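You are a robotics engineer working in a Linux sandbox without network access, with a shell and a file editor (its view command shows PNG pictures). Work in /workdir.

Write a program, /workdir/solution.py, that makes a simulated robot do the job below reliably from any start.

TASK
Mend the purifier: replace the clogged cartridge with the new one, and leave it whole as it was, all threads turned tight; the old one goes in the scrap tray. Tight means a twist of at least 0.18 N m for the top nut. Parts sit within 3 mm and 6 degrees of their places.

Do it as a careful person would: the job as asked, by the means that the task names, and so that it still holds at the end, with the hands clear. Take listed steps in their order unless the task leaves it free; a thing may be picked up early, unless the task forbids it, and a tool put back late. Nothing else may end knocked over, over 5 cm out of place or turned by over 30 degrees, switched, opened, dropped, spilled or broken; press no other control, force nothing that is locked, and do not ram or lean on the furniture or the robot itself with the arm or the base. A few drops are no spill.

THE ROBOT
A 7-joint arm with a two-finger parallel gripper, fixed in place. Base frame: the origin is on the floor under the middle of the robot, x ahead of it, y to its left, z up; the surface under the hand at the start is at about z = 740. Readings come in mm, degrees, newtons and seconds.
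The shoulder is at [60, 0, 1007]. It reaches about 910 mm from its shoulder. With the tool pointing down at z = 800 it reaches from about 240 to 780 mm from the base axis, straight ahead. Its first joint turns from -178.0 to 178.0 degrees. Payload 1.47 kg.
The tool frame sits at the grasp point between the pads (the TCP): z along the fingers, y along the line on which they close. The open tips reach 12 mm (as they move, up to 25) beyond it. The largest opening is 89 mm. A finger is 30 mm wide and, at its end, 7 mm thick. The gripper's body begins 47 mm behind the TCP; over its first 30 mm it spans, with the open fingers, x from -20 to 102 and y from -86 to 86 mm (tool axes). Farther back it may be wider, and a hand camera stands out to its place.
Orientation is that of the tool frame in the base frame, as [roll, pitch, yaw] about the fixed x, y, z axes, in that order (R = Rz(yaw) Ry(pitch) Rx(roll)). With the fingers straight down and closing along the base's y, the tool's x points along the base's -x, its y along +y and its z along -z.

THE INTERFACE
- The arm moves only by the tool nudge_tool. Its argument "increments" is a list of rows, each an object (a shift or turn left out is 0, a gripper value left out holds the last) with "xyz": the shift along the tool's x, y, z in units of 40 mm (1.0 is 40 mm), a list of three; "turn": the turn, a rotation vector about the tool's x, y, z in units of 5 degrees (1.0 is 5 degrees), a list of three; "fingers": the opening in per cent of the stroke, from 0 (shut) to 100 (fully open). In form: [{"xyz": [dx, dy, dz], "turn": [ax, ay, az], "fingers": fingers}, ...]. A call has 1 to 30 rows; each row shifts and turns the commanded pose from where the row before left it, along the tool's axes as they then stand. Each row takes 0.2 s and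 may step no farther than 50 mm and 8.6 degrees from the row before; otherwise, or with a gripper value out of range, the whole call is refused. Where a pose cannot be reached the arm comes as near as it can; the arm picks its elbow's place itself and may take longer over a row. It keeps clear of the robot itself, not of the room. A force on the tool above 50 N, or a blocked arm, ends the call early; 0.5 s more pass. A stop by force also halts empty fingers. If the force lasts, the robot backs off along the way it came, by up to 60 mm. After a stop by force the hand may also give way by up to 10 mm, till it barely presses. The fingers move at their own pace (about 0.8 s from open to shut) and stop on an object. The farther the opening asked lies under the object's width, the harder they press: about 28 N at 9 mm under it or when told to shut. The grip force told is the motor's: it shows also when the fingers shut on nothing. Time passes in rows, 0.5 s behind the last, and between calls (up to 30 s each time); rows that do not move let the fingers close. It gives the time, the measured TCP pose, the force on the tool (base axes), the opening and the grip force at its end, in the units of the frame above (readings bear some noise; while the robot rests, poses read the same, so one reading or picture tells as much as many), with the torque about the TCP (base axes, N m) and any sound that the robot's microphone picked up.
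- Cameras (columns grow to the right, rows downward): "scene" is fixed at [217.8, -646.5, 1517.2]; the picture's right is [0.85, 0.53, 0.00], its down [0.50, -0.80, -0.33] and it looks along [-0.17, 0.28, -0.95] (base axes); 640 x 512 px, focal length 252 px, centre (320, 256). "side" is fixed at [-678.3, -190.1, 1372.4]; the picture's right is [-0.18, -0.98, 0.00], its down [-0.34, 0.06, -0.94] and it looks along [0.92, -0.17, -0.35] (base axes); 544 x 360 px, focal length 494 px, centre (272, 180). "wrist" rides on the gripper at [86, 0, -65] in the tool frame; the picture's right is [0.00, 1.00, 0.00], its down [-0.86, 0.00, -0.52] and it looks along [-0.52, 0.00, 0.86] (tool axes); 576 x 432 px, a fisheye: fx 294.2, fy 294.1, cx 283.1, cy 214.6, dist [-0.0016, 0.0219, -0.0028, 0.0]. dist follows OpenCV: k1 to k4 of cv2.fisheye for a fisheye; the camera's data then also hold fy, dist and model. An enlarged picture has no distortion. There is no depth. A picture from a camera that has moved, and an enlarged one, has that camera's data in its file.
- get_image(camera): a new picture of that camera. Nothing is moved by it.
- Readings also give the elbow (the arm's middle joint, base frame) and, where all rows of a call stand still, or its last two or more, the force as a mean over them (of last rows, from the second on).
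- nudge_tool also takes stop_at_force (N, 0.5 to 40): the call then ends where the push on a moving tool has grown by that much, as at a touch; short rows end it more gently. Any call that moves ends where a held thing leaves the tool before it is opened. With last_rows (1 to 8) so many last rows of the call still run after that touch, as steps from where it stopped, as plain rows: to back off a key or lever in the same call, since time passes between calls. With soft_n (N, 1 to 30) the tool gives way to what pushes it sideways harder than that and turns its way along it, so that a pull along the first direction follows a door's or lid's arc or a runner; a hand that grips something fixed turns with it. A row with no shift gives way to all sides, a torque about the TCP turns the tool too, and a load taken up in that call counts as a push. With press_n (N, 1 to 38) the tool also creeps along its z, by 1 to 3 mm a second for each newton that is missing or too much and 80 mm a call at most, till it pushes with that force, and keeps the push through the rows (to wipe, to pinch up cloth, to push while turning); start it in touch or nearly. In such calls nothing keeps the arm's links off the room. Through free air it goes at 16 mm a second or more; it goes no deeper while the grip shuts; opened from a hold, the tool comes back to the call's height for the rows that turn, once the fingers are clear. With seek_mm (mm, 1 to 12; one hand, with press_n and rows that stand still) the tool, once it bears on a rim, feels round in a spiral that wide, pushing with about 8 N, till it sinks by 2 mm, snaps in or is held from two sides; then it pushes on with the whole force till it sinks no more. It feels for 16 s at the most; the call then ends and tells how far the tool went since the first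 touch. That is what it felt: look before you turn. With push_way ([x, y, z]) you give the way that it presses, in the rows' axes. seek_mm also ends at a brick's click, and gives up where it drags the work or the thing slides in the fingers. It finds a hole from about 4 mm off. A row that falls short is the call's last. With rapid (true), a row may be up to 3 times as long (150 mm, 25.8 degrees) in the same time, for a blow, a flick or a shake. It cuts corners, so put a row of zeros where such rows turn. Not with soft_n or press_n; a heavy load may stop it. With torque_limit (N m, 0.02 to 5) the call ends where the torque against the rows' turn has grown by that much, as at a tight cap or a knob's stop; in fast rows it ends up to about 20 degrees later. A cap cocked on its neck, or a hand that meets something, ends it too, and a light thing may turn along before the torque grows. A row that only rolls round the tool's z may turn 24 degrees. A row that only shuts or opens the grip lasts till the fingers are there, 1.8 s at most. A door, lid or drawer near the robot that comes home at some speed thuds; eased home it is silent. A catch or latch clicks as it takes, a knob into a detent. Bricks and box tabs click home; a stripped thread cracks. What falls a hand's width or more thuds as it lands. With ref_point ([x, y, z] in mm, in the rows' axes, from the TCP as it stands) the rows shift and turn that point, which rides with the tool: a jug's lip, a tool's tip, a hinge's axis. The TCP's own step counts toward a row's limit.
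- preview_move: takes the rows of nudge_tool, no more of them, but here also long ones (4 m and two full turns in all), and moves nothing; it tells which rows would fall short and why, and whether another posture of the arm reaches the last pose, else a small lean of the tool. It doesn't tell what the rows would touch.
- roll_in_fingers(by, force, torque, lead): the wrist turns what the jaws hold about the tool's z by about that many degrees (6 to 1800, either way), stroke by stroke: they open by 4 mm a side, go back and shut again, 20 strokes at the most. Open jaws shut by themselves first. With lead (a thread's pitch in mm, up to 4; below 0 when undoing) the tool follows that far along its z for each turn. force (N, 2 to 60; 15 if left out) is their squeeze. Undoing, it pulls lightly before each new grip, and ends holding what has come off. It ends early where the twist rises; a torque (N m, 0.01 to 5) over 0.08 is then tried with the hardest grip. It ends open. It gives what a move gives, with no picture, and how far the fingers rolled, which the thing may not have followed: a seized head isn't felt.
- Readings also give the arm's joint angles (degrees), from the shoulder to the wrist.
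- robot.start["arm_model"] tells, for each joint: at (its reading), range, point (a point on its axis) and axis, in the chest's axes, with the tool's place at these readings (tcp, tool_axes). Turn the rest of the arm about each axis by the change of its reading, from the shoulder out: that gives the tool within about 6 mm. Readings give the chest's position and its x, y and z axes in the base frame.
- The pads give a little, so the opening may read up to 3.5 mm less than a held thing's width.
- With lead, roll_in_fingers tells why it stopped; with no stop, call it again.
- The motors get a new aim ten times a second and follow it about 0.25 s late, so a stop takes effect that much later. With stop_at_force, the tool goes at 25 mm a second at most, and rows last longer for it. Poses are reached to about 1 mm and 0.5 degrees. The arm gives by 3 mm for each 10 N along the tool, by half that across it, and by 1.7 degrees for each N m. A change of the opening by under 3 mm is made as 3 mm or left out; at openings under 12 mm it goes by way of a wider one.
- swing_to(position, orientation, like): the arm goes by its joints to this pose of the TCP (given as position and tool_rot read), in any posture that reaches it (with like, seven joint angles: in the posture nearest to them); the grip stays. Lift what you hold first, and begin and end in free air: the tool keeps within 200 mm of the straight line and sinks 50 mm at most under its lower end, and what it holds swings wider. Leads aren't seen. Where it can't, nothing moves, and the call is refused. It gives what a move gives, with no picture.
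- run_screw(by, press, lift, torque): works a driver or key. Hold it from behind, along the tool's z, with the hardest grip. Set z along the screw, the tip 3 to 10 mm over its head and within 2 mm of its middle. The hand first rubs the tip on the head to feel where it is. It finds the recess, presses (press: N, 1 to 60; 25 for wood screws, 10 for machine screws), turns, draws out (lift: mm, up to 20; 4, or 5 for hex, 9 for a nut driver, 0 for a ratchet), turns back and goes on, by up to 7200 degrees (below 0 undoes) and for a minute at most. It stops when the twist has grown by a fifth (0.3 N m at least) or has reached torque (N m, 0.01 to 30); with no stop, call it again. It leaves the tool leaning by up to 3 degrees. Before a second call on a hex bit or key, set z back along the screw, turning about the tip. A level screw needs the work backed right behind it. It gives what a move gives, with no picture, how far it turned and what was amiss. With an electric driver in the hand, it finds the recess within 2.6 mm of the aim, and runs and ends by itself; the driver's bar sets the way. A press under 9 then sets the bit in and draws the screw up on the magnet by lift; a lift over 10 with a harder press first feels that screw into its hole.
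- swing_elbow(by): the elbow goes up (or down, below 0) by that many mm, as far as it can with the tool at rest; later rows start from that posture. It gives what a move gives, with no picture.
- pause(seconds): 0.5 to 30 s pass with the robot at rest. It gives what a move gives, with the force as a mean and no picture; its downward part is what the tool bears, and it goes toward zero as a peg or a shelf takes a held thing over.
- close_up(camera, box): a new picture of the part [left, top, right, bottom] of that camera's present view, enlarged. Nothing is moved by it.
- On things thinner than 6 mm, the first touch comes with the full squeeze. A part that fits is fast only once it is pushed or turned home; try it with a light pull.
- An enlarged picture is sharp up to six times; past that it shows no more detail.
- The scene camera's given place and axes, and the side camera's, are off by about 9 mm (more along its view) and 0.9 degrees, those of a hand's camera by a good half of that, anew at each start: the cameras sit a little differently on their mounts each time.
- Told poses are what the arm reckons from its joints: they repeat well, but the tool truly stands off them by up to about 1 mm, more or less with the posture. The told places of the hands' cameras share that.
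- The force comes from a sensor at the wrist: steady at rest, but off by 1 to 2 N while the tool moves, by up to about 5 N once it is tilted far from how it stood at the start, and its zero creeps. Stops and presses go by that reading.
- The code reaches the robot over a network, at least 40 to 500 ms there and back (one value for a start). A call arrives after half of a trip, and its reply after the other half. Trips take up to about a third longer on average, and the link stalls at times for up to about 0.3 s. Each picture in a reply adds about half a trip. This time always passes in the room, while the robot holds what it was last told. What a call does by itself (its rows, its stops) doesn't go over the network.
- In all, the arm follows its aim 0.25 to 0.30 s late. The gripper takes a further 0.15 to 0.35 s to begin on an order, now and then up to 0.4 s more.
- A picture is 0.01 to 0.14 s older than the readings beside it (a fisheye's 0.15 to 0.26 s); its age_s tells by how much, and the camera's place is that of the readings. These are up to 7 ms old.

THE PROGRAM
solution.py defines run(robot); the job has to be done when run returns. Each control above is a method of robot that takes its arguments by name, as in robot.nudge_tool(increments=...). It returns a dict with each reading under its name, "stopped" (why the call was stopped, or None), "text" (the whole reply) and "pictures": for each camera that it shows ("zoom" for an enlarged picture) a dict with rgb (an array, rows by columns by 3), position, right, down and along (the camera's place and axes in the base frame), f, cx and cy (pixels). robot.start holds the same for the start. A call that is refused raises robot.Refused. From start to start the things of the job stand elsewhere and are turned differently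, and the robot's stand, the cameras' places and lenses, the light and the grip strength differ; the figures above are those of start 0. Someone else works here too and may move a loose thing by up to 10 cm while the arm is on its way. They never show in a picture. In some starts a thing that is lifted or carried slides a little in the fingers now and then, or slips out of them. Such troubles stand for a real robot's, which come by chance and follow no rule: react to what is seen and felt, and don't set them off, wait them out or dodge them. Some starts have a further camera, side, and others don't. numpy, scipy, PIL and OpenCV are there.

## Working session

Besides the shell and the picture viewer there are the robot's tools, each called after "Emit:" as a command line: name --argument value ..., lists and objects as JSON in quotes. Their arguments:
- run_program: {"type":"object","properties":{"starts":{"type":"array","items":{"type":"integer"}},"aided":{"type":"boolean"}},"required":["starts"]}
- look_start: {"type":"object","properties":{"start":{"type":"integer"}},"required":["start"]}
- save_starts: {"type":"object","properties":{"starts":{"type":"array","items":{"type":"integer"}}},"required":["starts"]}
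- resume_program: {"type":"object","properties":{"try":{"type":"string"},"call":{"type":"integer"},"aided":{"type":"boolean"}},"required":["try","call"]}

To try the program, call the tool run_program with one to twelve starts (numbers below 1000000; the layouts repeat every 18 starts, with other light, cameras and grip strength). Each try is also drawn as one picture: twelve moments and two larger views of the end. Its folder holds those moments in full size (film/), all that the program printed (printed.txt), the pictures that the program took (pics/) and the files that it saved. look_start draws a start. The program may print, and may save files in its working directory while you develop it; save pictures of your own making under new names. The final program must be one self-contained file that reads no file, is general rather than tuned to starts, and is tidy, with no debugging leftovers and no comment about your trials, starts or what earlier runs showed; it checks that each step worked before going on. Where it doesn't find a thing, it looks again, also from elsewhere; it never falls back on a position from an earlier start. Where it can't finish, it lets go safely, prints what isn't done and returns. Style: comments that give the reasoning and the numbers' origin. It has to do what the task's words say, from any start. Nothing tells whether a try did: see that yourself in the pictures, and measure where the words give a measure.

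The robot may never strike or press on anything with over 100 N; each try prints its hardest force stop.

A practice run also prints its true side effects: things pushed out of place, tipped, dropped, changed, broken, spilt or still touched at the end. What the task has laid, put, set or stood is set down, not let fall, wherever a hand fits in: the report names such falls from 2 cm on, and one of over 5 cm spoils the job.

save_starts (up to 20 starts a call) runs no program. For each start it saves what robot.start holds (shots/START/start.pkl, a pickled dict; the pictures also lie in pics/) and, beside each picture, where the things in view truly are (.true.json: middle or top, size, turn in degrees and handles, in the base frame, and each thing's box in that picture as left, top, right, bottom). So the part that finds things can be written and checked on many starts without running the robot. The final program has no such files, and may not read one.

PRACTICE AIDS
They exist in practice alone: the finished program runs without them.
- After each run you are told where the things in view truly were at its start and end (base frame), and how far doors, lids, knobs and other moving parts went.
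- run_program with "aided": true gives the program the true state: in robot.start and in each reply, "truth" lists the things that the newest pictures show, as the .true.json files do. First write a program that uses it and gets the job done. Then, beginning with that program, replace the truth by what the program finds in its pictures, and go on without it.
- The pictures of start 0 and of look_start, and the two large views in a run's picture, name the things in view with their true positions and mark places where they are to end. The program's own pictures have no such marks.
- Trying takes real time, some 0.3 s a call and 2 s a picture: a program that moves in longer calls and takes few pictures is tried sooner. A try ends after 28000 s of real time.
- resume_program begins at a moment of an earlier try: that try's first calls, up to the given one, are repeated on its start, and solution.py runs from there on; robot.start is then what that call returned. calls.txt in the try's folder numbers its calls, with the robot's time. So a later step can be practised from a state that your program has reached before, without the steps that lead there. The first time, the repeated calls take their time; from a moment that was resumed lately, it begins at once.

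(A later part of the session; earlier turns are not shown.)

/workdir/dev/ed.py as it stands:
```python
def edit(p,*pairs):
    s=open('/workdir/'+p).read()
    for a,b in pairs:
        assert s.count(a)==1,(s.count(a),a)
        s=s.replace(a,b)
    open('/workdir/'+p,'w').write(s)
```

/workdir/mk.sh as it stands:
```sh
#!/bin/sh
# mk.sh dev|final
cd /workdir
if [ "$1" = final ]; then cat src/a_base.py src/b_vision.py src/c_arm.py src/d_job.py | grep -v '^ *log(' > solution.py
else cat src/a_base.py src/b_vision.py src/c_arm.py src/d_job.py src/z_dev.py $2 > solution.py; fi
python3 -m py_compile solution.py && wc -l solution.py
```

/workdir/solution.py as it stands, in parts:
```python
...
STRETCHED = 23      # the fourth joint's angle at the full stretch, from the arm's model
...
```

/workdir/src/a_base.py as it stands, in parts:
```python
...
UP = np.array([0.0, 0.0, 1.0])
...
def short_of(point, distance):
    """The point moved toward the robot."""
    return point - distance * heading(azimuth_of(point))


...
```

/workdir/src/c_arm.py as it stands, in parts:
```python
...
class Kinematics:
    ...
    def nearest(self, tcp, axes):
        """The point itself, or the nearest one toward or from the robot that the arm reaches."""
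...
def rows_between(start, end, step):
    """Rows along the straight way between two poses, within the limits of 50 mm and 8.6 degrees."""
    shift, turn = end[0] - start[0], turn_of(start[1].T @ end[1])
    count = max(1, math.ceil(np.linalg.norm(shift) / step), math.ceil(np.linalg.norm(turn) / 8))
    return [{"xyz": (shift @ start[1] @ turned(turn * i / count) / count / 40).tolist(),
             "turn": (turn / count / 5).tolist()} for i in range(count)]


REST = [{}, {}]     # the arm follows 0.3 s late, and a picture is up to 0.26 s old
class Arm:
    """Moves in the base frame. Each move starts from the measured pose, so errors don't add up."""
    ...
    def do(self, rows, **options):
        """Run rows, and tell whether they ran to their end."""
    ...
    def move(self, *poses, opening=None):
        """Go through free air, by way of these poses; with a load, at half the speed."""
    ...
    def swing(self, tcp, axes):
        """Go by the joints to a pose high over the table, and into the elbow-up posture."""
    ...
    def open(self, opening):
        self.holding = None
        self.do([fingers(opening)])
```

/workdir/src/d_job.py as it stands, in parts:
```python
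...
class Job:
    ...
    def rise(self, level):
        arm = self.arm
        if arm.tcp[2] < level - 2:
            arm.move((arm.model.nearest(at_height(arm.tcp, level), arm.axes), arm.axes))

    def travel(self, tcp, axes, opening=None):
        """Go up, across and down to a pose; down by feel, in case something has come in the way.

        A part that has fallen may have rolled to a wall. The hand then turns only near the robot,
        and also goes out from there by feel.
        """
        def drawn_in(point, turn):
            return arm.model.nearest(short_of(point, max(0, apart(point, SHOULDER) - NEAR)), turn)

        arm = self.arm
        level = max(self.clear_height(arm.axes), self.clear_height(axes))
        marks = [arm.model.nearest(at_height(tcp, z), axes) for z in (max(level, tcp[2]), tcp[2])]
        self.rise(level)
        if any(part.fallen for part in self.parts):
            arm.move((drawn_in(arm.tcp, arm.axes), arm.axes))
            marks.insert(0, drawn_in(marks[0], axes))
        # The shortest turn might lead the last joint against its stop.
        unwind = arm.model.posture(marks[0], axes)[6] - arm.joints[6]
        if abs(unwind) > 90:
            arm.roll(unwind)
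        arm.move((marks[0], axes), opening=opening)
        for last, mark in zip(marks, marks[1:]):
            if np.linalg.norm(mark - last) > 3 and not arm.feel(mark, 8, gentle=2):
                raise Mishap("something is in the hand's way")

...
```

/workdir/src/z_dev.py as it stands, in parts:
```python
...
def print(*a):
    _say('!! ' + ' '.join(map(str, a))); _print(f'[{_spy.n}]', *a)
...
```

Emit:
run_program --starts '[4075,8151,2037,10189,9,1,5,15]' --aided true

```text
start 4075: the program ran to its end; ended at 759 s after 182 calls; force stops 0; side effects: none; picture: runs/028_start4075/film.png
truly, at the start (base frame, mm): new cartridge middle [718.0, -246.0, 778.0], turned 154.0 degrees; pressure plate middle [708.0, 50.0, 866.0], turned -90.0 degrees; filter housing middle [708.0, 50.0, 836.0], turned -90.0 degrees; top nut middle [708.0, 50.0, 910.0], turned -90.0 degrees; clogged cartridge middle [708.0, 50.0, 818.0], turned -90.0 degrees; scrap tray top [708.0, 340.0, 744.0], turned -90.0 degrees
truly, at the end (base frame, mm): new cartridge middle [707.0, 50.0, 818.0], turned 178.0 degrees; pressure plate middle [708.0, 50.0, 866.0], turned -91.0 degrees; filter housing middle [709.0, 50.0, 836.0], turned -91.0 degrees; top nut middle [708.0, 50.0, 910.0], turned -126.0 degrees; clogged cartridge middle [704.0, 340.0, 782.0], turned -73.0 degrees; scrap tray top [708.0, 340.0, 744.0], turned -90.0 degrees; purifier base middle [718.0, 0.0, 825.0], turned -90.0 degrees
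[182] The purifier is mended.
calls 182, real 1361 s

start 8151: the program ran to its end; ended at 849 s after 229 calls; force stops 0; side effects: none; picture: runs/028_start8151/film.png
truly, at the start (base frame, mm): new cartridge middle [773.0, 265.0, 778.0], turned 136.0 degrees; pressure plate middle [607.0, 395.0, 866.0], turned -45.0 degrees; filter housing middle [607.0, 395.0, 836.0], turned -45.0 degrees; top nut middle [607.0, 395.0, 910.0], turned -45.0 degrees; clogged cartridge middle [607.0, 395.0, 818.0], turned -45.0 degrees; scrap tray top [402.0, 600.0, 744.0], turned -45.0 degrees
truly, at the end (base frame, mm): new cartridge middle [606.0, 394.0, 818.0], turned 91.0 degrees; pressure plate middle [607.0, 394.0, 866.0], turned -40.0 degrees; filter housing middle [606.0, 394.0, 836.0], turned -45.0 degrees; top nut middle [606.0, 394.0, 910.0], turned -70.0 degrees; clogged cartridge middle [402.0, 599.0, 782.0], turned 143.0 degrees; scrap tray top [402.0, 600.0, 744.0], turned -45.0 degrees
[79] clogged cartridge: it slipped out of the fingers
[229] The purifier is mended.
calls 229, real 1698 s

start 2037: the program ran to its end; ended at 969 s after 259 calls; force stops 0; side effects: none; picture: runs/028_start2037/film.png
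truly, at the start (base frame, mm): new cartridge middle [506.0, -514.0, 778.0], turned -133.0 degrees; pressure plate middle [607.0, -324.0, 866.0], turned -135.0 degrees; filter housing middle [607.0, -324.0, 836.0], turned -135.0 degrees; top nut middle [607.0, -324.0, 910.0], turned -135.0 degrees; clogged cartridge middle [607.0, -324.0, 818.0], turned -135.0 degrees; scrap tray top [812.0, -119.0, 744.0], turned -135.0 degrees
truly, at the end (base frame, mm): new cartridge middle [607.0, -324.0, 818.0], turned 165.0 degrees; pressure plate middle [607.0, -324.0, 866.0], turned -135.0 degrees; filter housing middle [606.0, -324.0, 836.0], turned -133.0 degrees; top nut middle [607.0, -324.0, 910.0], turned 15.0 degrees; clogged cartridge middle [809.0, -118.0, 782.0], turned -111.0 degrees; scrap tray top [812.0, -119.0, 744.0], turned -135.0 degrees; purifier base middle [578.0, -367.0, 825.0], turned -135.0 degrees
[25] top nut: it slipped out of the fingers
[43] top nut: it slipped out of the fingers
[259] The purifier is mended.
calls 259, real 1879 s

start 10189: the program ran to its end; ended at 752 s after 181 calls; force stops 0; side effects: none; picture: runs/028_start10189/film.png
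truly, at the start (base frame, mm): new cartridge middle [231.0, -473.0, 778.0], turned 99.0 degrees; pressure plate middle [394.0, -607.0, 866.0], turned -135.0 degrees; filter housing middle [394.0, -607.0, 836.0], turned -135.0 degrees; top nut middle [394.0, -607.0, 910.0], turned -135.0 degrees; clogged cartridge middle [394.0, -607.0, 818.0], turned -135.0 degrees; scrap tray top [600.0, -402.0, 744.0], turned -135.0 degrees
truly, at the end (base frame, mm): new cartridge middle [394.0, -607.0, 818.0], turned 108.0 degrees; pressure plate middle [393.0, -607.0, 866.0], turned -135.0 degrees; filter housing middle [394.0, -608.0, 836.0], turned -136.0 degrees; top nut middle [394.0, -607.0, 910.0], turned -169.0 degrees; clogged cartridge middle [599.0, -400.0, 782.0], turned -111.0 degrees; scrap tray top [600.0, -402.0, 744.0], turned -135.0 degrees
[181] The purifier is mended.
calls 181, real 1454 s

start 9: the program ran to its end; ended at 754 s after 198 calls; force stops 0; side effects: none; picture: runs/028_start9/film.png
truly, at the start (base frame, mm): new cartridge middle [239.0, -801.0, 778.0], turned -85.0 degrees; pressure plate middle [395.0, -536.0, 866.0], turned -135.0 degrees; filter housing middle [395.0, -536.0, 836.0], turned -135.0 degrees; top nut middle [395.0, -536.0, 910.0], turned -135.0 degrees; clogged cartridge middle [395.0, -536.0, 818.0], turned -135.0 degrees; scrap tray top [600.0, -331.0, 744.0], turned -135.0 degrees
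truly, at the end (base frame, mm): new cartridge middle [395.0, -535.0, 818.0], turned -66.0 degrees; pressure plate middle [395.0, -536.0, 866.0], turned -135.0 degrees; filter housing middle [394.0, -535.0, 836.0], turned -135.0 degrees; top nut middle [395.0, -536.0, 910.0], turned -167.0 degrees; clogged cartridge middle [599.0, -330.0, 782.0], turned -109.0 degrees; scrap tray top [600.0, -331.0, 744.0], turned -135.0 degrees; purifier base middle [366.0, -579.0, 825.0], turned -135.0 degrees
[115] pressure plate: the pressure plate is not where it was
[198] The purifier is mended.
calls 198, real 1470 s

start 1: the program ran to its end; ended at 753 s after 192 calls; force stops 0; side effects: none; picture: runs/028_start1/film.png
truly, at the start (base frame, mm): new cartridge middle [231.0, -473.0, 778.0], turned 99.0 degrees; pressure plate middle [394.0, -607.0, 866.0], turned -135.0 degrees; filter housing middle [394.0, -607.0, 836.0], turned -135.0 degrees; top nut middle [394.0, -607.0, 910.0], turned -135.0 degrees; clogged cartridge middle [394.0, -607.0, 818.0], turned -135.0 degrees; scrap tray top [600.0, -402.0, 744.0], turned -135.0 degrees
truly, at the end (base frame, mm): new cartridge middle [395.0, -607.0, 818.0], turned 108.0 degrees; pressure plate middle [394.0, -608.0, 866.0], turned -135.0 degrees; filter housing middle [394.0, -607.0, 836.0], turned -136.0 degrees; top nut middle [394.0, -607.0, 910.0], turned -167.0 degrees; clogged cartridge middle [600.0, -403.0, 782.0], turned -110.0 degrees; scrap tray top [600.0, -402.0, 744.0], turned -135.0 degrees
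[192] The purifier is mended.
calls 192, real 1408 s

start 5: the program ran to its end; ended at 744 s after 183 calls; force stops 0; side effects: none; picture: runs/028_start5/film.png
truly, at the start (base frame, mm): new cartridge middle [713.0, -331.0, 778.0], turned -122.0 degrees; pressure plate middle [658.0, 0.0, 866.0], turned -90.0 degrees; filter housing middle [658.0, 0.0, 836.0], turned -90.0 degrees; top nut middle [658.0, 0.0, 910.0], turned -90.0 degrees; clogged cartridge middle [658.0, 0.0, 818.0], turned -90.0 degrees; scrap tray top [658.0, 290.0, 744.0], turned -90.0 degrees
truly, at the end (base frame, mm): new cartridge middle [658.0, 1.0, 818.0], turned -95.0 degrees; filter housing middle [658.0, 1.0, 836.0], turned -95.0 degrees; top nut middle [658.0, 0.0, 910.0], turned -122.0 degrees; clogged cartridge middle [659.0, 290.0, 782.0], turned -64.0 degrees; scrap tray top [658.0, 290.0, 744.0], turned -90.0 degrees; purifier base middle [668.0, -50.0, 825.0], turned -90.0 degrees
[183] The purifier is mended.
calls 183, real 1455 s

start 15: the program ran to its end; ended at 849 s after 199 calls; force stops 0; side effects: none; picture: runs/028_start15/film.png
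truly, at the start (base frame, mm): new cartridge middle [773.0, 265.0, 778.0], turned 136.0 degrees; pressure plate middle [607.0, 395.0, 866.0], turned -45.0 degrees; filter housing middle [607.0, 395.0, 836.0], turned -45.0 degrees; top nut middle [607.0, 395.0, 910.0], turned -45.0 degrees; clogged cartridge middle [607.0, 395.0, 818.0], turned -45.0 degrees; scrap tray top [402.0, 600.0, 744.0], turned -45.0 degrees
truly, at the end (base frame, mm): new cartridge middle [606.0, 395.0, 818.0], turned 92.0 degrees; pressure plate middle [606.0, 394.0, 866.0], turned -41.0 degrees; filter housing middle [606.0, 395.0, 836.0], turned -45.0 degrees; top nut middle [607.0, 395.0, 910.0], turned -74.0 degrees; clogged cartridge middle [401.0, 598.0, 782.0], turned -20.0 degrees; scrap tray top [402.0, 600.0, 744.0], turned -45.0 degrees
[61] pressure plate: it slipped out of the fingers
[199] The purifier is mended.
calls 199, real 1661 s
```

```bash
cd /workdir && ./mk.sh final && awk 'length>100{print FILENAME": "FNR": "length}' solution.py; grep -nE 'log\(|truth|pickle|open\(.*\.(txt|pkl|json)|start [0-9]|trial|TODO|debug' solution.py | grep -v 'arm.open\|def open'; python3 -m pyflakes solution.py 2>&1 | head; sed -n 125,349p src/b_vision.py
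```

```text
1444 solution.py
119:# A colour is told by log(red / green) and log(blue / green), less the same of the table top.
264:    red, green, blue = np.moveaxis(np.log(rgb + 4.0), -1, 0)
python3.13: No module named pyflakes
        enter = np.maximum(np.maximum((-b - root) / a, ends.min(0)), 0)
        seen &= enter >= np.minimum((-b + root) / a, ends.max(0))
    along = unit(view.project(world + 0.1 * tangents @ axes.T) - pixels + 1e-12)
    return points[seen], pixels[seen], along[seen, ::-1] * [1, -1]


def nearest_edges(view, pixels, normals, reach):
    """For each outline point the best edge along its normal, and a weight from 0 to 1."""
    steps = np.arange(-reach - 1, reach + 1.1, 0.5)
    line = pixels[:, None] + steps[:, None] * normals[:, None]
    along = (normals[:, ::-1] * [1, -1])[:, None]
    profile = sum(view.rgb_at(line + side * along) for side in (-2, 0, 2)) / 3
    slope = np.linalg.norm(profile[:, 2:] - profile[:, :-2], axis=-1)
    before, here, after = slope[:, :-2], slope[:, 1:-1], slope[:, 2:]
    steps = steps[2:-2]
    merit = np.sqrt(here) * (here >= before) * (here > after) * np.exp(-0.8 * (steps / reach) ** 2)
    best = np.arange(len(pixels)), merit.argmax(1)
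    a, b, c = before[best], here[best], after[best]
    shift = steps[best[1]] + 0.25 * np.clip((a - c) / np.minimum(a - 2 * b + c, -1e-6), -1, 1)
    # An edge counts fully from about 8 % of the brightness a pixel; grain makes up to 2 %.
    contrast = b / (np.linalg.norm(profile.mean(1), axis=-1) + 30)
    weight = np.clip((contrast - 0.015) / 0.05, 0, 1) * (merit[best] > 0)
    return pixels + shift[:, None] * normals, weight


def adjust(misfit, weight, start, tolerance):
    """Least squares that disregards misfits far beyond the tolerance.

    The unknowns are in units of their expected spread, and are drawn to 0 accordingly.
    """
    x, size = np.array(start, float), len(start)
    for _ in range(5):
        residual = misfit(x)
        slopes = np.array([(misfit(x + 1e-3 * e) - residual) / 1e-3 for e in np.eye(size)])
        weighted = slopes * weight / (1 + (residual / tolerance) ** 2)
        x -= np.linalg.solve(weighted @ slopes.T + np.eye(size), weighted @ residual + x)
    return x


def slide(view, shape, foot, axes, shifts):
    """Of the shifts of a shape, the one that lays its outline on the strongest edges."""
    points, _, normals = outline(view, shape, foot, axes)
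    if len(points) < 8:
        return 0.0, foot
    blur = max(1, round(0.7 * view.scale(foot + axes @ points.mean(0))))
    pixels = view.project(foot + points @ axes.T + shifts[:, None])
    across = blur * normals
    step = view.rgb_at(pixels + across, blur) - view.rgb_at(pixels - across, blur)
    # The root and the cap keep a few bright edges from outvoting many faint ones.
    score = (np.sqrt(np.minimum(np.linalg.norm(step, axis=-1), 60)) * view.inside(pixels)).mean(1)
    return score.max(), foot + shifts[score.argmax()]


Sighting = namedtuple("Sighting", "foot axes merit", defaults=[0])


def fit(view, shape, foot, axes, spread, frame=UPRIGHT):
    """Refine a pose by the edges in a view. The merit is the share found of the outline's points.

    spread tells how far the pose may be off, along and about the frame's axes.
    """
    top = max(z for _, z in shape.rims) * UP

    def posed(x):
        motion = x * spread
        new = turned(frame @ motion[3:]) @ axes
        return foot + axes @ top + frame @ motion[:3] - new @ top, new

    def misfit(x):
        new_foot, new_axes = posed(x)
        return ((view.project(new_foot + points @ new_axes.T) - edges) * normals).sum(1)

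    x = np.zeros(6)
    scale = view.scale(foot + axes @ top)
    slack = shape.slack * scale
    for reach in 2 + slack + np.array([scale, scale / 3, 0]):
        points, pixels, normals = outline(view, shape, *posed(x))
        if len(points) < 24:
            return Sighting(foot, axes)
        edges, weight = nearest_edges(view, pixels, normals, reach)
        # Neighbouring points err alike, so all of them together count as 60 of their own.
        x = adjust(misfit, weight * 60 / len(points), x, reach / 3)
    found = np.minimum(2 * weight, 1) * (np.abs(misfit(x)) < 0.8 + slack)
    return Sighting(*posed(x), found.mean())


def best_of(sightings, least=0.0):
    return max((seen for seen in sightings if seen and seen.merit >= least),
               key=lambda seen: seen.merit, default=None)


def colour_match(view, shape, feet, axes):
    """For a shape at each of these feet, the share of its faces that shows the right colour."""
    shares = []
    for radius, z, colour in shape.faces:
        shown = view.colour_at(feet[:, None] + ring(radius, z, 8) @ axes.T)
        shares.append((shown & colour > 0).sum(1) / np.maximum((shown > 0).sum(1), 6))
    return np.mean(shares, 0)


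def prominence(view, shape, feet, axes):
    """How well a shape at each of these feet stands out, from 0 to 1; paper and floor don't."""
    def round_feet(radius, z):
        return feet[:, None] + ring(radius, z, 12) @ axes.T

    steps = []
    for radius, _, top in shape.solids:
        inner, outer = (view.smooth(1.0)[view.index(view.project(round_feet(radius + margin, top)))]
                        for margin in (-4, 4))
        steps.append(np.minimum(np.linalg.norm(inner - outer, axis=-1) / 40, 1))    # 40 of 255
    radius, z = max(shape.rims)
    colour_ends = view.colour_at(round_feet(radius + 6, z)) & shape.faces[-1][2] == 0
    return (np.mean(steps, 0) + colour_ends).mean(1) / 2


def find(view, shape, feet, least=0.5, axes=UPRIGHT, guesses=12):
    """The best sighting of a shape with its foot near one of these points, or None.

    The colours narrow the points down to a few guesses, and the edges decide between those. The
    merit is the share that fits of the edges, times that of the colours. By default half will do;
    callers ask for less where little else can be in view, and for more where much can.
    """
    radius, z, colour = shape.faces[0]
    feet = feet[(view.colour_at(feet[:, None] + ring(radius, z, 3) @ axes.T) & colour).any(1)]
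    match = colour_match(view, shape, feet, axes)
    feet, match = feet[match > 0.6], match[match > 0.6]
    match += prominence(view, shape, feet, axes)
    spread = (5, 5, 1, 0, 0, 8 if abs(axes[2, 2]) < 0.9 else 0)     # a lying thing has a heading
    sightings = []
    while len(feet) and len(sightings) < guesses:
        guess = feet[match.argmax()]
        seen = fit(view, shape, slide(view, shape, guess, axes, square(10, 1))[1], axes, spread)
        merit = seen.merit * colour_match(view, shape, seen.foot[None], seen.axes)[0]
        sightings.append(seen._replace(foot=at_height(seen.foot, guess[2]), merit=merit))
        others = (apart(feet, guess) > 12) | (feet[:, 2] != guess[2])
        feet, match = feet[others], match[others]
    return best_of(sightings, least)


def find_any_way_up(view, part, places):
    """The best sighting of a part that rests, any way up, on one of these places, or None."""
    seen = best_of(find(view, part.shape, part.foot_on(places, axes), axes=axes, guesses=5)
                   for axes in part.rests())
    if seen and part.shape is NUT and seen.axes[2, 2] > 0.9:
        # The nut has the same outline either way up. Only its underside has a bore, which is at
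        # most a third as bright as the face round it.
        top = seen.foot + part.height * UP
        middle, face = (view.rgb_at(view.project(top + ring(radius, 0, 8))[None]).mean()
                        for radius in (1, 9))
        if middle < 0.6 * face:
            return Sighting(top, turned([180, 0, 0]), seen.merit)
    return seen


def calibrate(views, shape, foot):
    """The camera's mount and the foot of one upright shape, from views all round it."""
    spread = np.array([10, 10, 10, 5, 5, 5, 0.5, 0.5, 0.5])     # the mount's as given

    def locate(x, view):
        view.remount((x * spread)[3:])
        return foot + (x * spread)[:3]

    # Where the shape seems to stand in each view by itself gives a first estimate.
    top = max(z for _, z in shape.rims) * UP
    seeming = []
    for view in views:
        _, guess = slide(view, shape, locate(np.zeros(9), view), UPRIGHT,
                         lattice(1.5, (-14, 14), (-14, 14), (-9, 9)))
        seen = fit(view, shape, guess, UPRIGHT, (5, 5, 5, 0, 0, 0))
        seeming.append((seen.foot + top - view.eye) @ view.axes)

    def offsets(x):
        return np.concatenate([(locate(x, view) + top - view.eye) @ view.axes - place
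                               for view, place in zip(views, seeming)])

    def misfit(x):
        return np.concatenate([((view.project(locate(x, view) + points) - edges) * normals).sum(1)
                               for view, points, normals, edges, _ in found])

    x = adjust(offsets, 1.0, adjust(offsets, 1.0, np.zeros(9), 20), 2)
    for reach in (8, 5, 3, 2):
        found = []
        for view in views:
            points, pixels, normals = outline(view, shape, locate(x, view), UPRIGHT)
            if len(points):
                found.append((view, points, normals, *nearest_edges(view, pixels, normals, reach)))
        weight = np.concatenate([entry[-1] for entry in found])
        x = adjust(misfit, weight, x, reach / 3)
    merit = (np.minimum(2 * weight, 1) * (np.abs(misfit(x)) < 1.5)).mean()
    return Sighting(foot + (x * spread)[:3], UPRIGHT, merit), (x * spread)[3:]


def patches(view, colour, around, reach, step):
    """The connected patches of a colour on the level of a point, the largest first."""
    cells = around + square(reach, step)
    side = round(math.sqrt(len(cells)))
    labels, _ = ndimage.label((view.colour_at(cells) & colour > 0).reshape(side, side))
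    sizes = np.bincount(labels.ravel())[1:]
    return [cells[labels.ravel() == 1 + k] for k in np.argsort(-sizes)[:8]]


def find_tray(view, around, reach):
    """The middle of the red tray's floor, where the whole of its rim is in view, or None."""
    for patch in patches(view, RED, around + TRAY_RIM * UP, reach, 3):
        middle, size, _ = cv2.minAreaRect(patch[:, :2].astype(np.float32))
        # Seen aslant, its near wall adds to the size.
        if np.abs(np.sort(size) - TRAY_SIZE).max() < 20:
            return at_height(middle, around[2] + TRAY_FLOOR)
    return None


def base_axes(view, rod):
    """The purifier's axes, x toward the tap. They lay its base's edge between grey and green."""
    def border(margin):
        points = lattice(10, *[(low - margin, high + margin) for low, high in BASE_SPANS])
        edge = ((points == points.min(0)) | (points == points.max(0))).any(1)
        return np.c_[points[edge], np.full(edge.sum(), BASE_TOP)]

    def match(axes):
        inner, outer = (view.colour_at(rod + border(margin) @ axes.T) for margin in (-8, 12))
        return (inner & GREY > 0).mean() + (outer == GREEN).mean()

    return max((turned(yaw * UP) for yaw in range(0, 360, 3)), key=match)
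```

```bash
cd /workdir && grep -c OOR runs/028_*/log.txt | tr '\n' ' '; python3 - <<'E'
import pickle,glob
for f in sorted(glob.glob('runs/028_*/calls.pkl')):
    st,C=pickle.load(open(f,'rb'))
    T=[(kw.get('torque'),r['fingers rolled'],r['moment'],(r['stopped'] or '')[:40]) for n,kw,r,w in C if n=='roll_in_fingers' and kw.get('torque')]
    print(f[5:-10],'j4min',min(r['joint angles'][3] for _,_,r,w in C if 'joint angles' in r),[t[1] for t in T],T[-1][3])
print([r['text'] for n,kw,r,w in C if n=='roll_in_fingers'][-1][:1200])
E
```

```text
runs/028_start1/log.txt:0 runs/028_start10189/log.txt:0 runs/028_start15/log.txt:0 runs/028_start2037/log.txt:0 runs/028_start4075/log.txt:0 runs/028_start5/log.txt:0 runs/028_start8151/log.txt:0 runs/028_start9/log.txt:0 028_start1 j4min 33.1 [1060.0, 900.0, 207.0, 0.0] the twist at the wrist rose to the torqu
028_start10189 j4min 26.2 [1060.0, 900.0, 208.0, 0.0] the twist at the wrist rose to the torqu
028_start15 j4min 41.7 [1070.0, 890.0, 206.0, 0.0] the twist at the wrist rose to the torqu
028_start2037 j4min 45.3 [1080.0, 890.0, 205.0, 0.0] the twist at the wrist rose to the torqu
028_start4075 j4min 64.7 [1070.0, 900.0, 206.0, 0.0] the twist at the wrist rose to the torqu
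028_start5 j4min 80.0 [1070.0, 910.0, 206.0, 0.0] the twist at the wrist rose to the torqu
028_start8151 j4min 43.2 [1070.0, 890.0, 206.0, 1.0] the twist at the wrist rose to the torqu
028_start9 j4min 43.6 [1080.0, 900.0, 207.0, 0.0] the twist at the wrist rose to the torqu
time_s: 740.1
position: [395.0, -536.1, 925.8]
tool_rot: [-179.9, -0.5, -30.3]
ft_force: [0.2, 0.2, 0.8]
mean force: [0.27, 0.27, 0.79]
moment: [-0.02, 0.04, 0.02]
width: 52.1
finger_force: 0.0
joint angles: [-50.4, 34.3, -10.9, 76.9, 6.9, 69.1, -31.6]
elbow: [185.0, -166.0, 1219.9]
chest position: [-0.1, -0.1, 1006.9]
chest axes: [[1.0, 0.0, 0.0], [0.0, 1.0, 0.0], [0.0, 0.0, 1.0]]
fingers rolled: 0.0
strokes: 2
stopped: the twist at the wrist rose to the torque asked for
```

```bash
cd /workdir && python3 - <<'E'
import pickle,glob,numpy as np
for s in ('028_start10189','028_start1','026_start1','025_start1'):
    st,C=pickle.load(open(f'runs/{s}/calls.pkl','rb'))
    print(s,[t['centre'] for t in st['truth'] if t['name']=='top nut'])
    for i,(n,kw,r,w) in enumerate(C):
        if 'joint angles' in r and r['joint angles'][3]<38: print('  ',i+1,'<'.join(w[:3]),r['position'],round(np.hypot(r['position'][0]-60,r['position'][1]),1),r['tool_rot'][:2],r['joint angles'][2:4])
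E
```

```text
028_start10189 [[394.0, -607.0, 910.0]]
   16 move<settle<pick [392.9, -606.7, 952.9] 692.0 [-179.8, -0.3] [-2.8, 36.8]
   17 move<settle<pick [394.0, -606.7, 951.5] 692.6 [179.8, 0.1] [-3.0, 34.1]
   20 twist<unscrew<pick [394.5, -606.6, 931.0] 692.7 [-179.6, -0.9] [10.9, 36.7]
   21 twist<unscrew<pick [394.7, -607.0, 938.7] 693.2 [-179.6, -0.8] [10.9, 31.6]
   22 close<pick<take [394.7, -607.1, 938.9] 693.2 [-179.6, -0.8] [10.9, 31.6]
   23 feel<pick<take [394.6, -607.4, 945.0] 693.5 [-179.6, -0.8] [10.6, 26.2]
   164 move<settle<thread_on [393.7, -607.2, 945.5] 692.9 [-179.9, 0.0] [-16.7, 36.1]
028_start1 [[394.0, -607.0, 910.0]]
   15 move<settle<pick [394.3, -607.4, 951.4] 693.3 [-179.8, 0.0] [-1.8, 33.1]
   174 move<settle<thread_on [395.0, -607.3, 943.4] 693.6 [-180.0, 0.2] [-6.2, 35.5]
   175 move<settle<thread_on [394.0, -606.6, 943.0] 692.5 [179.9, 0.2] [-6.2, 36.8]
026_start1 [[394.0, -607.0, 910.0]]
   14 move<travel<pick [391.5, -602.0, 963.2] 687.2 [179.9, -0.1] [-0.4, 37.1]
   16 move<settle<pick [394.1, -608.2, 952.2] 693.9 [-179.7, 0.1] [-0.2, 30.8]
   17 move<settle<pick [394.1, -606.7, 951.8] 692.6 [179.9, -0.1] [-0.5, 35.4]
   18 move<settle<pick [394.5, -607.4, 951.6] 693.4 [179.9, -0.1] [-0.5, 34.0]
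   166 move<travel<f [-9.3, -599.2, 1002.9] 603.2 [179.7, 15.0] [-40.2, 32.6]
   352 feel<travel<pick [152.8, -551.9, 949.8] 559.6 [179.9, 29.9] [1.3, 31.5]
   353 feel<travel<pick [156.3, -570.3, 855.8] 578.4 [179.9, 29.9] [0.8, 37.8]
   354 feel<pick<take [158.2, -582.0, 774.6] 590.2 [179.9, 29.9] [0.4, 29.8]
   355 close<pick<take [158.3, -582.0, 774.7] 590.2 [179.9, 29.9] [0.4, 29.8]
   356 feel<pick<take [158.3, -582.6, 780.8] 590.8 [179.9, 29.9] [0.3, 27.1]
   401 move<travel<carry [393.8, -607.9, 949.7] 693.5 [179.9, -0.1] [16.9, 33.9]
   402 move<settle<thread_on [394.6, -608.3, 945.6] 694.3 [179.9, -0.1] [16.9, 34.5]
   410 move<rise<travel [394.6, -606.4, 949.3] 692.6 [-179.8, 0.7] [-3.3, 27.7]
025_start1 [[394.0, -607.0, 910.0]]
   14 move<travel<pick [391.0, -602.7, 964.0] 687.6 [179.9, 0.0] [-0.4, 35.5]
   16 move<settle<pick [394.4, -607.1, 952.1] 693.1 [-179.8, -0.1] [-0.3, 34.0]
   181 move<travel<carry [394.2, -607.6, 949.1] 693.4 [-179.9, 0.1] [-1.4, 33.3]
   182 move<settle<thread_on [394.2, -607.4, 944.6] 693.3 [-179.9, 0.1] [-1.4, 35.7]
   191 move<rise<travel [395.2, -607.2, 949.8] 693.6 [-179.9, -0.1] [-3.6, 33.9]
```

```bash
cd /workdir && cp solution.py old/final_028.py && cat src/a_base.py src/b_vision.py src/c_arm.py > solution.py && python3 - <<'E'
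import pickle
st,C=pickle.load(open('/workdir/runs/027_start14/calls.pkl','rb'))
open('/workdir/solution.py','a').write(f'''
MODEL={ {k: (st[k] if k!="arm_model" else st[k]) for k in ("arm_model","chest position")} !r}
def run(robot):
    st=dict(robot.start); st.update(MODEL)
    class R:
        start=st; Refused=robot.Refused
        nudge_tool=staticmethod(robot.nudge_tool); swing_to=staticmethod(robot.swing_to)
    arm=Arm(R)
    def show(t): print(t, arm.reply['time_s'], arm.tcp, arm.joints, arm.opening, arm.stopped)
    show('start')
    if arm.joints[3] > 10:
        arm.do(rows_between((arm.tcp, arm.axes), (arm.tcp + 8 * UP, arm.axes), 45) + REST); show('up')
        arm.move((arm.model.nearest(arm.tcp, arm.axes), arm.axes)); show('in')
    arm.swing(arm.tcp, arm.axes); show('swung')
    arm.move((short_of(arm.tcp, 60), arm.axes)); show('moved')
''')
E
python3 -m py_compile solution.py; sed -n 296,300p runs/027_start14/calls.txt | cut -c1-120; sed -n 21,25p runs/028_start10189/calls.txt | cut -c1-120
```

```text
296 914.5 s nudge_tool
297 918.1 s nudge_tool
298 919.2 s nudge_tool
299 920.0 s nudge_tool
300 920.9 s nudge_tool
21 228.4 s roll_in_fingers
22 229.4 s nudge_tool
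23 231.6 s nudge_tool
24 233.0 s nudge_tool
25 235.6 s nudge_tool
```

Emit:
resume_program --try "028_start10189" --call 23

```text
start 10189: the program ran to its end; ended at 238 s after 5 calls; force stops 0; side effects: purifier nut is still touched; picture: runs/029_start10189/film.png
truly, at the start (base frame, mm): new cartridge middle [231.0, -473.0, 778.0], turned 99.0 degrees; pressure plate middle [394.0, -607.0, 866.0], turned -135.0 degrees; filter housing middle [394.0, -607.0, 836.0], turned -135.0 degrees; top nut middle [394.0, -607.0, 910.0], turned -135.0 degrees; clogged cartridge middle [394.0, -607.0, 818.0], turned -135.0 degrees; scrap tray top [600.0, -402.0, 744.0], turned -135.0 degrees
truly, at the end (base frame, mm): new cartridge middle [231.0, -473.0, 778.0], turned 99.0 degrees; pressure plate middle [394.0, -607.0, 866.0], turned -135.0 degrees; filter housing middle [394.0, -607.0, 836.0], turned -135.0 degrees; top nut middle [359.0, -543.0, 937.0], turned 26.0 degrees; clogged cartridge middle [394.0, -607.0, 818.0], turned -135.0 degrees; scrap tray top [600.0, -402.0, 744.0], turned -135.0 degrees; purifier base middle [366.0, -650.0, 825.0], turned -135.0 degrees; leaflet middle [569.0, -793.0, 873.0], turned -131.0 degrees; scrap tray middle [600.0, -402.0, 752.0], turned -135.0 degrees
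start 231.6 [ 394.7 -607.5  945.4] [-63.6, 61.6, 10.6, 26.2, -9.4, 93.5, -159.7] 34.7 
up 233.1 [ 394.1 -605.7  952. ] [-63.0, 63.1, 10.0, 22.0, -9.1, 96.0, -160.0] 34.7 
in 234.5 [ 388.8 -596.3  953.2] [-63.2, 51.5, 5.2, 42.8, -4.2, 86.8, -160.4] 34.7 
swung 236.8 [ 388.9 -596.4  953.2] [-63.2, 51.5, 5.2, 42.7, -4.2, 86.8, -160.4] 34.7 
moved 238.4 [ 359.2 -543.8  953.3] [-62.7, 31.7, 2.3, 75.7, -1.4, 73.6, -161.1] 34.7
```

Emit:
resume_program --try "027_start14" --call 298

```text
start 14: the program ran to its end; ended at 924 s after 3 calls; force stops 0; side effects: purifier new is still touched; picture: runs/030_start14/film.png
truly, at the start (base frame, mm): new cartridge middle [134.0, -687.0, 778.0], turned -55.0 degrees; filter housing middle [394.0, -536.0, 836.0], turned -135.0 degrees; top nut middle [394.0, -536.0, 910.0], turned -135.0 degrees; clogged cartridge middle [394.0, -536.0, 818.0], turned -135.0 degrees; scrap tray top [600.0, -331.0, 744.0], turned -135.0 degrees
truly, at the end (base frame, mm): new cartridge middle [-19.0, -433.0, 984.0], turned 167.0 degrees; pressure plate middle [113.0, -537.0, 750.0], turned -159.0 degrees; filter housing middle [394.0, -377.0, 804.0], turned -126.0 degrees; top nut middle [253.0, -496.0, 750.0], turned -144.0 degrees; clogged cartridge middle [599.0, -331.0, 782.0], turned 87.0 degrees; scrap tray top [600.0, -331.0, 744.0], turned -135.0 degrees
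start 919.2 [ -35.7 -520.4  987.6] [-102.3, 72.5, -18.6, -3.7, 20.2, 141.2, 1.5] 48.7 
swung 922.1 [ -35.9 -520.9  988. ] [-101.0, 44.3, 0.1, 48.8, 0.9, 117.2, 1.4] 48.7 
moved 923.6 [ -25.  -461.5  987.2] [-100.5, 26.3, -0.6, 77.7, 1.1, 106.2, 1.0] 48.7
```

```bash
cd /workdir && PYTHONPATH=dev python3 - <<'E'
from ed import edit
edit('src/d_job.py',
("""        self.rise(level)
        if any(part.fallen for part in self.parts):
""","""        self.rise(level)
        if arm.joints[3] < STRETCHED + 3:   # from here on the elbow might bend the wrong way
            arm.swing(arm.tcp, arm.axes)
        if any(part.fallen for part in self.parts):
"""))
E
./mk.sh final && awk 'length>100{print FNR": "length}' solution.py; cp solution.py old/final_031.py; md5sum solution.py
```

```text
1446 solution.py
8f44a281d33f7b240f5b16a2c8611065  solution.py
```

Emit:
run_program --starts '[20016,20035,20054,20073,20092,20111,20130,20149,20168,20187,20206,20225]'

```text
start 20016: the program ran to its end; ended at 798 s after 199 calls; force stops 0; side effects: none; picture: runs/031_start20016/film.png
truly, at the start (base frame, mm): new cartridge middle [208.0, -639.0, 778.0], turned 14.0 degrees; pressure plate middle [465.0, -465.0, 866.0], turned -135.0 degrees; filter housing middle [465.0, -465.0, 836.0], turned -135.0 degrees; top nut middle [465.0, -465.0, 910.0], turned -135.0 degrees; clogged cartridge middle [465.0, -465.0, 818.0], turned -135.0 degrees; scrap tray top [670.0, -260.0, 744.0], turned -135.0 degrees; purifier base middle [437.0, -508.0, 825.0], turned -135.0 degrees
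truly, at the end (base frame, mm): new cartridge middle [465.0, -465.0, 818.0], turned 42.0 degrees; pressure plate middle [464.0, -465.0, 866.0], turned -132.0 degrees; filter housing middle [465.0, -466.0, 836.0], turned -135.0 degrees; top nut middle [465.0, -465.0, 910.0], turned -160.0 degrees; clogged cartridge middle [671.0, -262.0, 782.0], turned -109.0 degrees; scrap tray top [670.0, -260.0, 744.0], turned -135.0 degrees; purifier base middle [437.0, -508.0, 825.0], turned -135.0 degrees
housing: it slipped out of the fingers
The purifier is mended.

start 20035: the program ran to its end; ended at 1011 s after 255 calls; force stops 0; side effects: none; picture: runs/031_start20035/film.png
truly, at the start (base frame, mm): new cartridge middle [231.0, -473.0, 778.0], turned 99.0 degrees; pressure plate middle [394.0, -607.0, 866.0], turned -135.0 degrees; filter housing middle [394.0, -607.0, 836.0], turned -135.0 degrees; top nut middle [394.0, -607.0, 910.0], turned -135.0 degrees; clogged cartridge middle [394.0, -607.0, 818.0], turned -135.0 degrees; scrap tray top [600.0, -402.0, 744.0], turned -135.0 degrees
truly, at the end (base frame, mm): new cartridge middle [393.0, -606.0, 818.0], turned 106.0 degrees; pressure plate middle [394.0, -606.0, 866.0], turned -136.0 degrees; filter housing middle [394.0, -607.0, 836.0], turned 108.0 degrees; top nut middle [394.0, -606.0, 910.0], turned -172.0 degrees; clogged cartridge middle [600.0, -402.0, 782.0], turned -111.0 degrees; scrap tray top [600.0, -402.0, 744.0], turned -135.0 degrees
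housing: it slipped out of the fingers
The purifier is mended.

start 20054: the program ran to its end; ended at 764 s after 178 calls; force stops 0; side effects: none; picture: runs/031_start20054/film.png
truly, at the start (base frame, mm): new cartridge middle [673.0, -275.0, 778.0], turned -101.0 degrees; pressure plate middle [658.0, -50.0, 866.0], turned -90.0 degrees; filter housing middle [658.0, -50.0, 836.0], turned -90.0 degrees; top nut middle [658.0, -50.0, 910.0], turned -90.0 degrees; clogged cartridge middle [658.0, -50.0, 818.0], turned -90.0 degrees; scrap tray top [658.0, 240.0, 744.0], turned -90.0 degrees
truly, at the end (base frame, mm): new cartridge middle [657.0, -50.0, 818.0], turned -125.0 degrees; pressure plate middle [658.0, -51.0, 866.0], turned -89.0 degrees; filter housing middle [658.0, -51.0, 836.0], turned -90.0 degrees; top nut middle [658.0, -50.0, 910.0], turned -114.0 degrees; clogged cartridge middle [656.0, 241.0, 782.0], turned -64.0 degrees; scrap tray top [658.0, 240.0, 744.0], turned -90.0 degrees; purifier base middle [668.0, -100.0, 825.0], turned -90.0 degrees
The purifier is mended.

start 20073: the program ran to its end; ended at 831 s after 190 calls; force stops 0; side effects: none; picture: runs/031_start20073/film.png
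truly, at the start (base frame, mm): new cartridge middle [507.0, -514.0, 778.0], turned -133.0 degrees; pressure plate middle [607.0, -324.0, 866.0], turned -135.0 degrees; filter housing middle [607.0, -324.0, 836.0], turned -135.0 degrees; top nut middle [607.0, -324.0, 910.0], turned -135.0 degrees; clogged cartridge middle [607.0, -324.0, 818.0], turned -135.0 degrees; scrap tray top [812.0, -119.0, 744.0], turned -135.0 degrees
truly, at the end (base frame, mm): new cartridge middle [607.0, -325.0, 818.0], turned -107.0 degrees; pressure plate middle [607.0, -324.0, 866.0], turned -135.0 degrees; filter housing middle [607.0, -325.0, 836.0], turned -134.0 degrees; top nut middle [607.0, -324.0, 910.0], turned -167.0 degrees; clogged cartridge middle [811.0, -119.0, 782.0], turned -113.0 degrees; scrap tray top [812.0, -119.0, 744.0], turned -135.0 degrees; purifier base middle [578.0, -366.0, 825.0], turned -135.0 degrees
new cartridge: the new cartridge is not where it was
The purifier is mended.

start 20092: the program ran to its end; ended at 759 s after 202 calls; force stops 0; side effects: none; picture: runs/031_start20092/film.png
truly, at the start (base frame, mm): new cartridge middle [661.0, -229.0, 778.0], turned -34.0 degrees; pressure plate middle [658.0, 100.0, 866.0], turned -90.0 degrees; filter housing middle [658.0, 100.0, 836.0], turned -90.0 degrees; top nut middle [658.0, 100.0, 910.0], turned -90.0 degrees; clogged cartridge middle [658.0, 100.0, 818.0], turned -90.0 degrees; scrap tray top [658.0, 390.0, 744.0], turned -90.0 degrees
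truly, at the end (base frame, mm): new cartridge middle [657.0, 100.0, 818.0], turned 1.0 degrees; pressure plate middle [657.0, 100.0, 866.0], turned -91.0 degrees; filter housing middle [657.0, 100.0, 836.0], turned -91.0 degrees; top nut middle [658.0, 100.0, 910.0], turned -130.0 degrees; clogged cartridge middle [656.0, 389.0, 782.0], turned -68.0 degrees; scrap tray top [658.0, 390.0, 744.0], turned -90.0 degrees; purifier base middle [668.0, 50.0, 825.0], turned -90.0 degrees
new cartridge: it slipped out of the fingers
The purifier is mended.

start 20111: the program ran to its end; ended at 822 s after 208 calls; force stops 0; side effects: none; picture: runs/031_start20111/film.png
truly, at the start (base frame, mm): new cartridge middle [713.0, -331.0, 778.0], turned -122.0 degrees; pressure plate middle [658.0, 0.0, 866.0], turned -90.0 degrees; filter housing middle [658.0, 0.0, 836.0], turned -90.0 degrees; top nut middle [658.0, 0.0, 910.0], turned -90.0 degrees; clogged cartridge middle [658.0, 0.0, 818.0], turned -90.0 degrees; scrap tray top [658.0, 290.0, 744.0], turned -90.0 degrees
truly, at the end (base frame, mm): new cartridge middle [658.0, -1.0, 818.0], turned -98.0 degrees; pressure plate middle [657.0, -1.0, 866.0], turned -90.0 degrees; filter housing middle [657.0, 0.0, 836.0], turned -92.0 degrees; top nut middle [658.0, 0.0, 910.0], turned -49.0 degrees; clogged cartridge middle [658.0, 290.0, 782.0], turned -65.0 degrees; scrap tray top [658.0, 290.0, 744.0], turned -90.0 degrees; purifier base middle [668.0, -50.0, 825.0], turned -90.0 degrees
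housing: it slipped out of the fingers
top nut: it slipped out of the fingers
The purifier is mended.

start 20130: the program ran to its end; ended at 849 s after 210 calls; force stops 0; side effects: none; picture: runs/031_start20130/film.png
truly, at the start (base frame, mm): new cartridge middle [126.0, -536.0, 778.0], turned -58.0 degrees; pressure plate middle [394.0, -536.0, 866.0], turned -135.0 degrees; filter housing middle [394.0, -536.0, 836.0], turned -135.0 degrees; top nut middle [394.0, -536.0, 910.0], turned -135.0 degrees; clogged cartridge middle [394.0, -536.0, 818.0], turned -135.0 degrees; scrap tray top [600.0, -331.0, 744.0], turned -135.0 degrees
truly, at the end (base frame, mm): new cartridge middle [395.0, -535.0, 818.0], turned -31.0 degrees; filter housing middle [393.0, -536.0, 836.0], turned -137.0 degrees; top nut middle [394.0, -536.0, 910.0], turned -167.0 degrees; clogged cartridge middle [598.0, -332.0, 782.0], turned -111.0 degrees; scrap tray top [600.0, -331.0, 744.0], turned -135.0 degrees; purifier base middle [366.0, -578.0, 825.0], turned -135.0 degrees
housing: it slipped out of the fingers
clogged cartridge: it slipped out of the fingers
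The purifier is mended.

start 20149: the program ran to its end; ended at 774 s after 183 calls; force stops 0; side effects: none; picture: runs/031_start20149/film.png
truly, at the start (base frame, mm): new cartridge middle [718.0, -246.0, 778.0], turned 154.0 degrees; pressure plate middle [708.0, 50.0, 866.0], turned -90.0 degrees; filter housing middle [708.0, 50.0, 836.0], turned -90.0 degrees; top nut middle [708.0, 50.0, 910.0], turned -90.0 degrees; clogged cartridge middle [708.0, 50.0, 818.0], turned -90.0 degrees; scrap tray top [708.0, 340.0, 744.0], turned -90.0 degrees
truly, at the end (base frame, mm): new cartridge middle [708.0, 50.0, 818.0], turned 174.0 degrees; pressure plate middle [708.0, 49.0, 866.0], turned -91.0 degrees; filter housing middle [707.0, 50.0, 836.0], turned -93.0 degrees; top nut middle [708.0, 50.0, 910.0], turned -129.0 degrees; clogged cartridge middle [708.0, 339.0, 782.0], turned -68.0 degrees; scrap tray top [708.0, 340.0, 744.0], turned -90.0 degrees; purifier base middle [718.0, 0.0, 825.0], turned -90.0 degrees
The purifier is mended.

start 20168: the program ran to its end; ended at 1042 s after 301 calls; force stops 0; side effects: none; picture: runs/031_start20168/film.png
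truly, at the start (base frame, mm): new cartridge middle [503.0, -534.0, 778.0], turned 144.0 degrees; pressure plate middle [608.0, -250.0, 866.0], turned -90.0 degrees; filter housing middle [608.0, -250.0, 836.0], turned -90.0 degrees; top nut middle [608.0, -250.0, 910.0], turned -90.0 degrees; clogged cartridge middle [608.0, -250.0, 818.0], turned -90.0 degrees; scrap tray top [608.0, 40.0, 744.0], turned -90.0 degrees; scrap tray middle [608.0, 40.0, 752.0], turned -90.0 degrees
truly, at the end (base frame, mm): new cartridge middle [607.0, -250.0, 818.0], turned 168.0 degrees; pressure plate middle [608.0, -250.0, 866.0], turned -91.0 degrees; filter housing middle [607.0, -250.0, 836.0], turned -81.0 degrees; top nut middle [608.0, -250.0, 910.0], turned -67.0 degrees; clogged cartridge middle [604.0, 38.0, 782.0], turned -58.0 degrees; scrap tray top [608.0, 40.0, 744.0], turned -90.0 degrees; purifier base middle [618.0, -300.0, 825.0], turned -90.0 degrees
top nut: it slipped out of the fingers
top nut: it slipped out of the fingers
top nut: it slipped out of the fingers
housing: it slipped out of the fingers
The purifier is mended.

start 20187: the program ran to its end; ended at 777 s after 184 calls; force stops 0; side effects: none; picture: runs/031_start20187/film.png
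truly, at the start (base frame, mm): new cartridge middle [239.0, -801.0, 778.0], turned -85.0 degrees; pressure plate middle [395.0, -536.0, 866.0], turned -135.0 degrees; filter housing middle [395.0, -536.0, 836.0], turned -135.0 degrees; top nut middle [395.0, -536.0, 910.0], turned -135.0 degrees; clogged cartridge middle [395.0, -536.0, 818.0], turned -135.0 degrees; scrap tray top [600.0, -331.0, 744.0], turned -135.0 degrees
truly, at the end (base frame, mm): new cartridge middle [395.0, -535.0, 818.0], turned -67.0 degrees; pressure plate middle [395.0, -536.0, 866.0], turned -134.0 degrees; filter housing middle [395.0, -535.0, 836.0], turned -135.0 degrees; top nut middle [395.0, -536.0, 910.0], turned -168.0 degrees; clogged cartridge middle [600.0, -330.0, 782.0], turned -108.0 degrees; scrap tray top [600.0, -331.0, 744.0], turned -135.0 degrees; purifier base middle [366.0, -579.0, 825.0], turned -135.0 degrees
The purifier is mended.

start 20206: the program ran to its end; ended at 867 s after 213 calls; force stops 0; side effects: none; picture: runs/031_start20206/film.png
truly, at the start (base frame, mm): new cartridge middle [470.0, -223.0, 778.0], turned -62.0 degrees; pressure plate middle [658.0, 100.0, 866.0], turned -90.0 degrees; filter housing middle [658.0, 100.0, 836.0], turned -90.0 degrees; top nut middle [658.0, 100.0, 910.0], turned -90.0 degrees; clogged cartridge middle [658.0, 100.0, 818.0], turned -90.0 degrees; scrap tray top [658.0, 390.0, 744.0], turned -90.0 degrees
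truly, at the end (base frame, mm): new cartridge middle [659.0, 100.0, 818.0], turned -24.0 degrees; pressure plate middle [658.0, 99.0, 866.0], turned -94.0 degrees; filter housing middle [658.0, 100.0, 836.0], turned -91.0 degrees; top nut middle [658.0, 100.0, 910.0], turned -128.0 degrees; clogged cartridge middle [657.0, 388.0, 782.0], turned -67.0 degrees; scrap tray top [658.0, 390.0, 744.0], turned -90.0 degrees; purifier base middle [668.0, 50.0, 825.0], turned -90.0 degrees
clogged cartridge: it slipped out of the fingers
The purifier is mended.

start 20225: the program ran to its end; ended at 752 s after 184 calls; force stops 0; side effects: none; picture: runs/031_start20225/film.png
truly, at the start (base frame, mm): new cartridge middle [239.0, -592.0, 778.0], turned -168.0 degrees; pressure plate middle [430.0, -571.0, 866.0], turned -135.0 degrees; filter housing middle [430.0, -571.0, 836.0], turned -135.0 degrees; top nut middle [430.0, -571.0, 910.0], turned -135.0 degrees; clogged cartridge middle [430.0, -571.0, 818.0], turned -135.0 degrees; scrap tray top [635.0, -366.0, 744.0], turned -135.0 degrees
truly, at the end (base frame, mm): new cartridge middle [430.0, -571.0, 818.0], turned -133.0 degrees; pressure plate middle [430.0, -572.0, 866.0], turned -134.0 degrees; filter housing middle [430.0, -571.0, 836.0], turned -136.0 degrees; top nut middle [430.0, -571.0, 910.0], turned -165.0 degrees; clogged cartridge middle [635.0, -366.0, 782.0], turned -111.0 degrees; scrap tray top [635.0, -366.0, 744.0], turned -135.0 degrees
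The purifier is mended.
```

```bash
cd /workdir && python3 - <<'E'
import glob,json,numpy as np,cv2
tiles=[]
for d in sorted(glob.glob('runs/031_start*')):
    z=sorted(glob.glob(d+'/pics/*_zoom.png'))
    row=[cv2.resize(cv2.imread(f),(200,200),interpolation=cv2.INTER_AREA) for f in (z[-9],z[-5],z[-1])]
    t=np.hstack(row); cv2.putText(t,d[-5:],(4,16),0,0.55,(0,255,255),2); tiles.append(t)
cv2.imwrite('dev/end031.png',np.vstack([np.hstack(tiles[i:i+2]) for i in range(0,12,2)]))
E
cat runs/031_start20168/printed.txt; ls runs/031_start20168
```

```text
top nut: it slipped out of the fingers
top nut: it slipped out of the fingers
top nut: it slipped out of the fingers
housing: it slipped out of the fingers
The purifier is mended.
calls.txt
film
film.png
pics
printed.txt
solution.py
```

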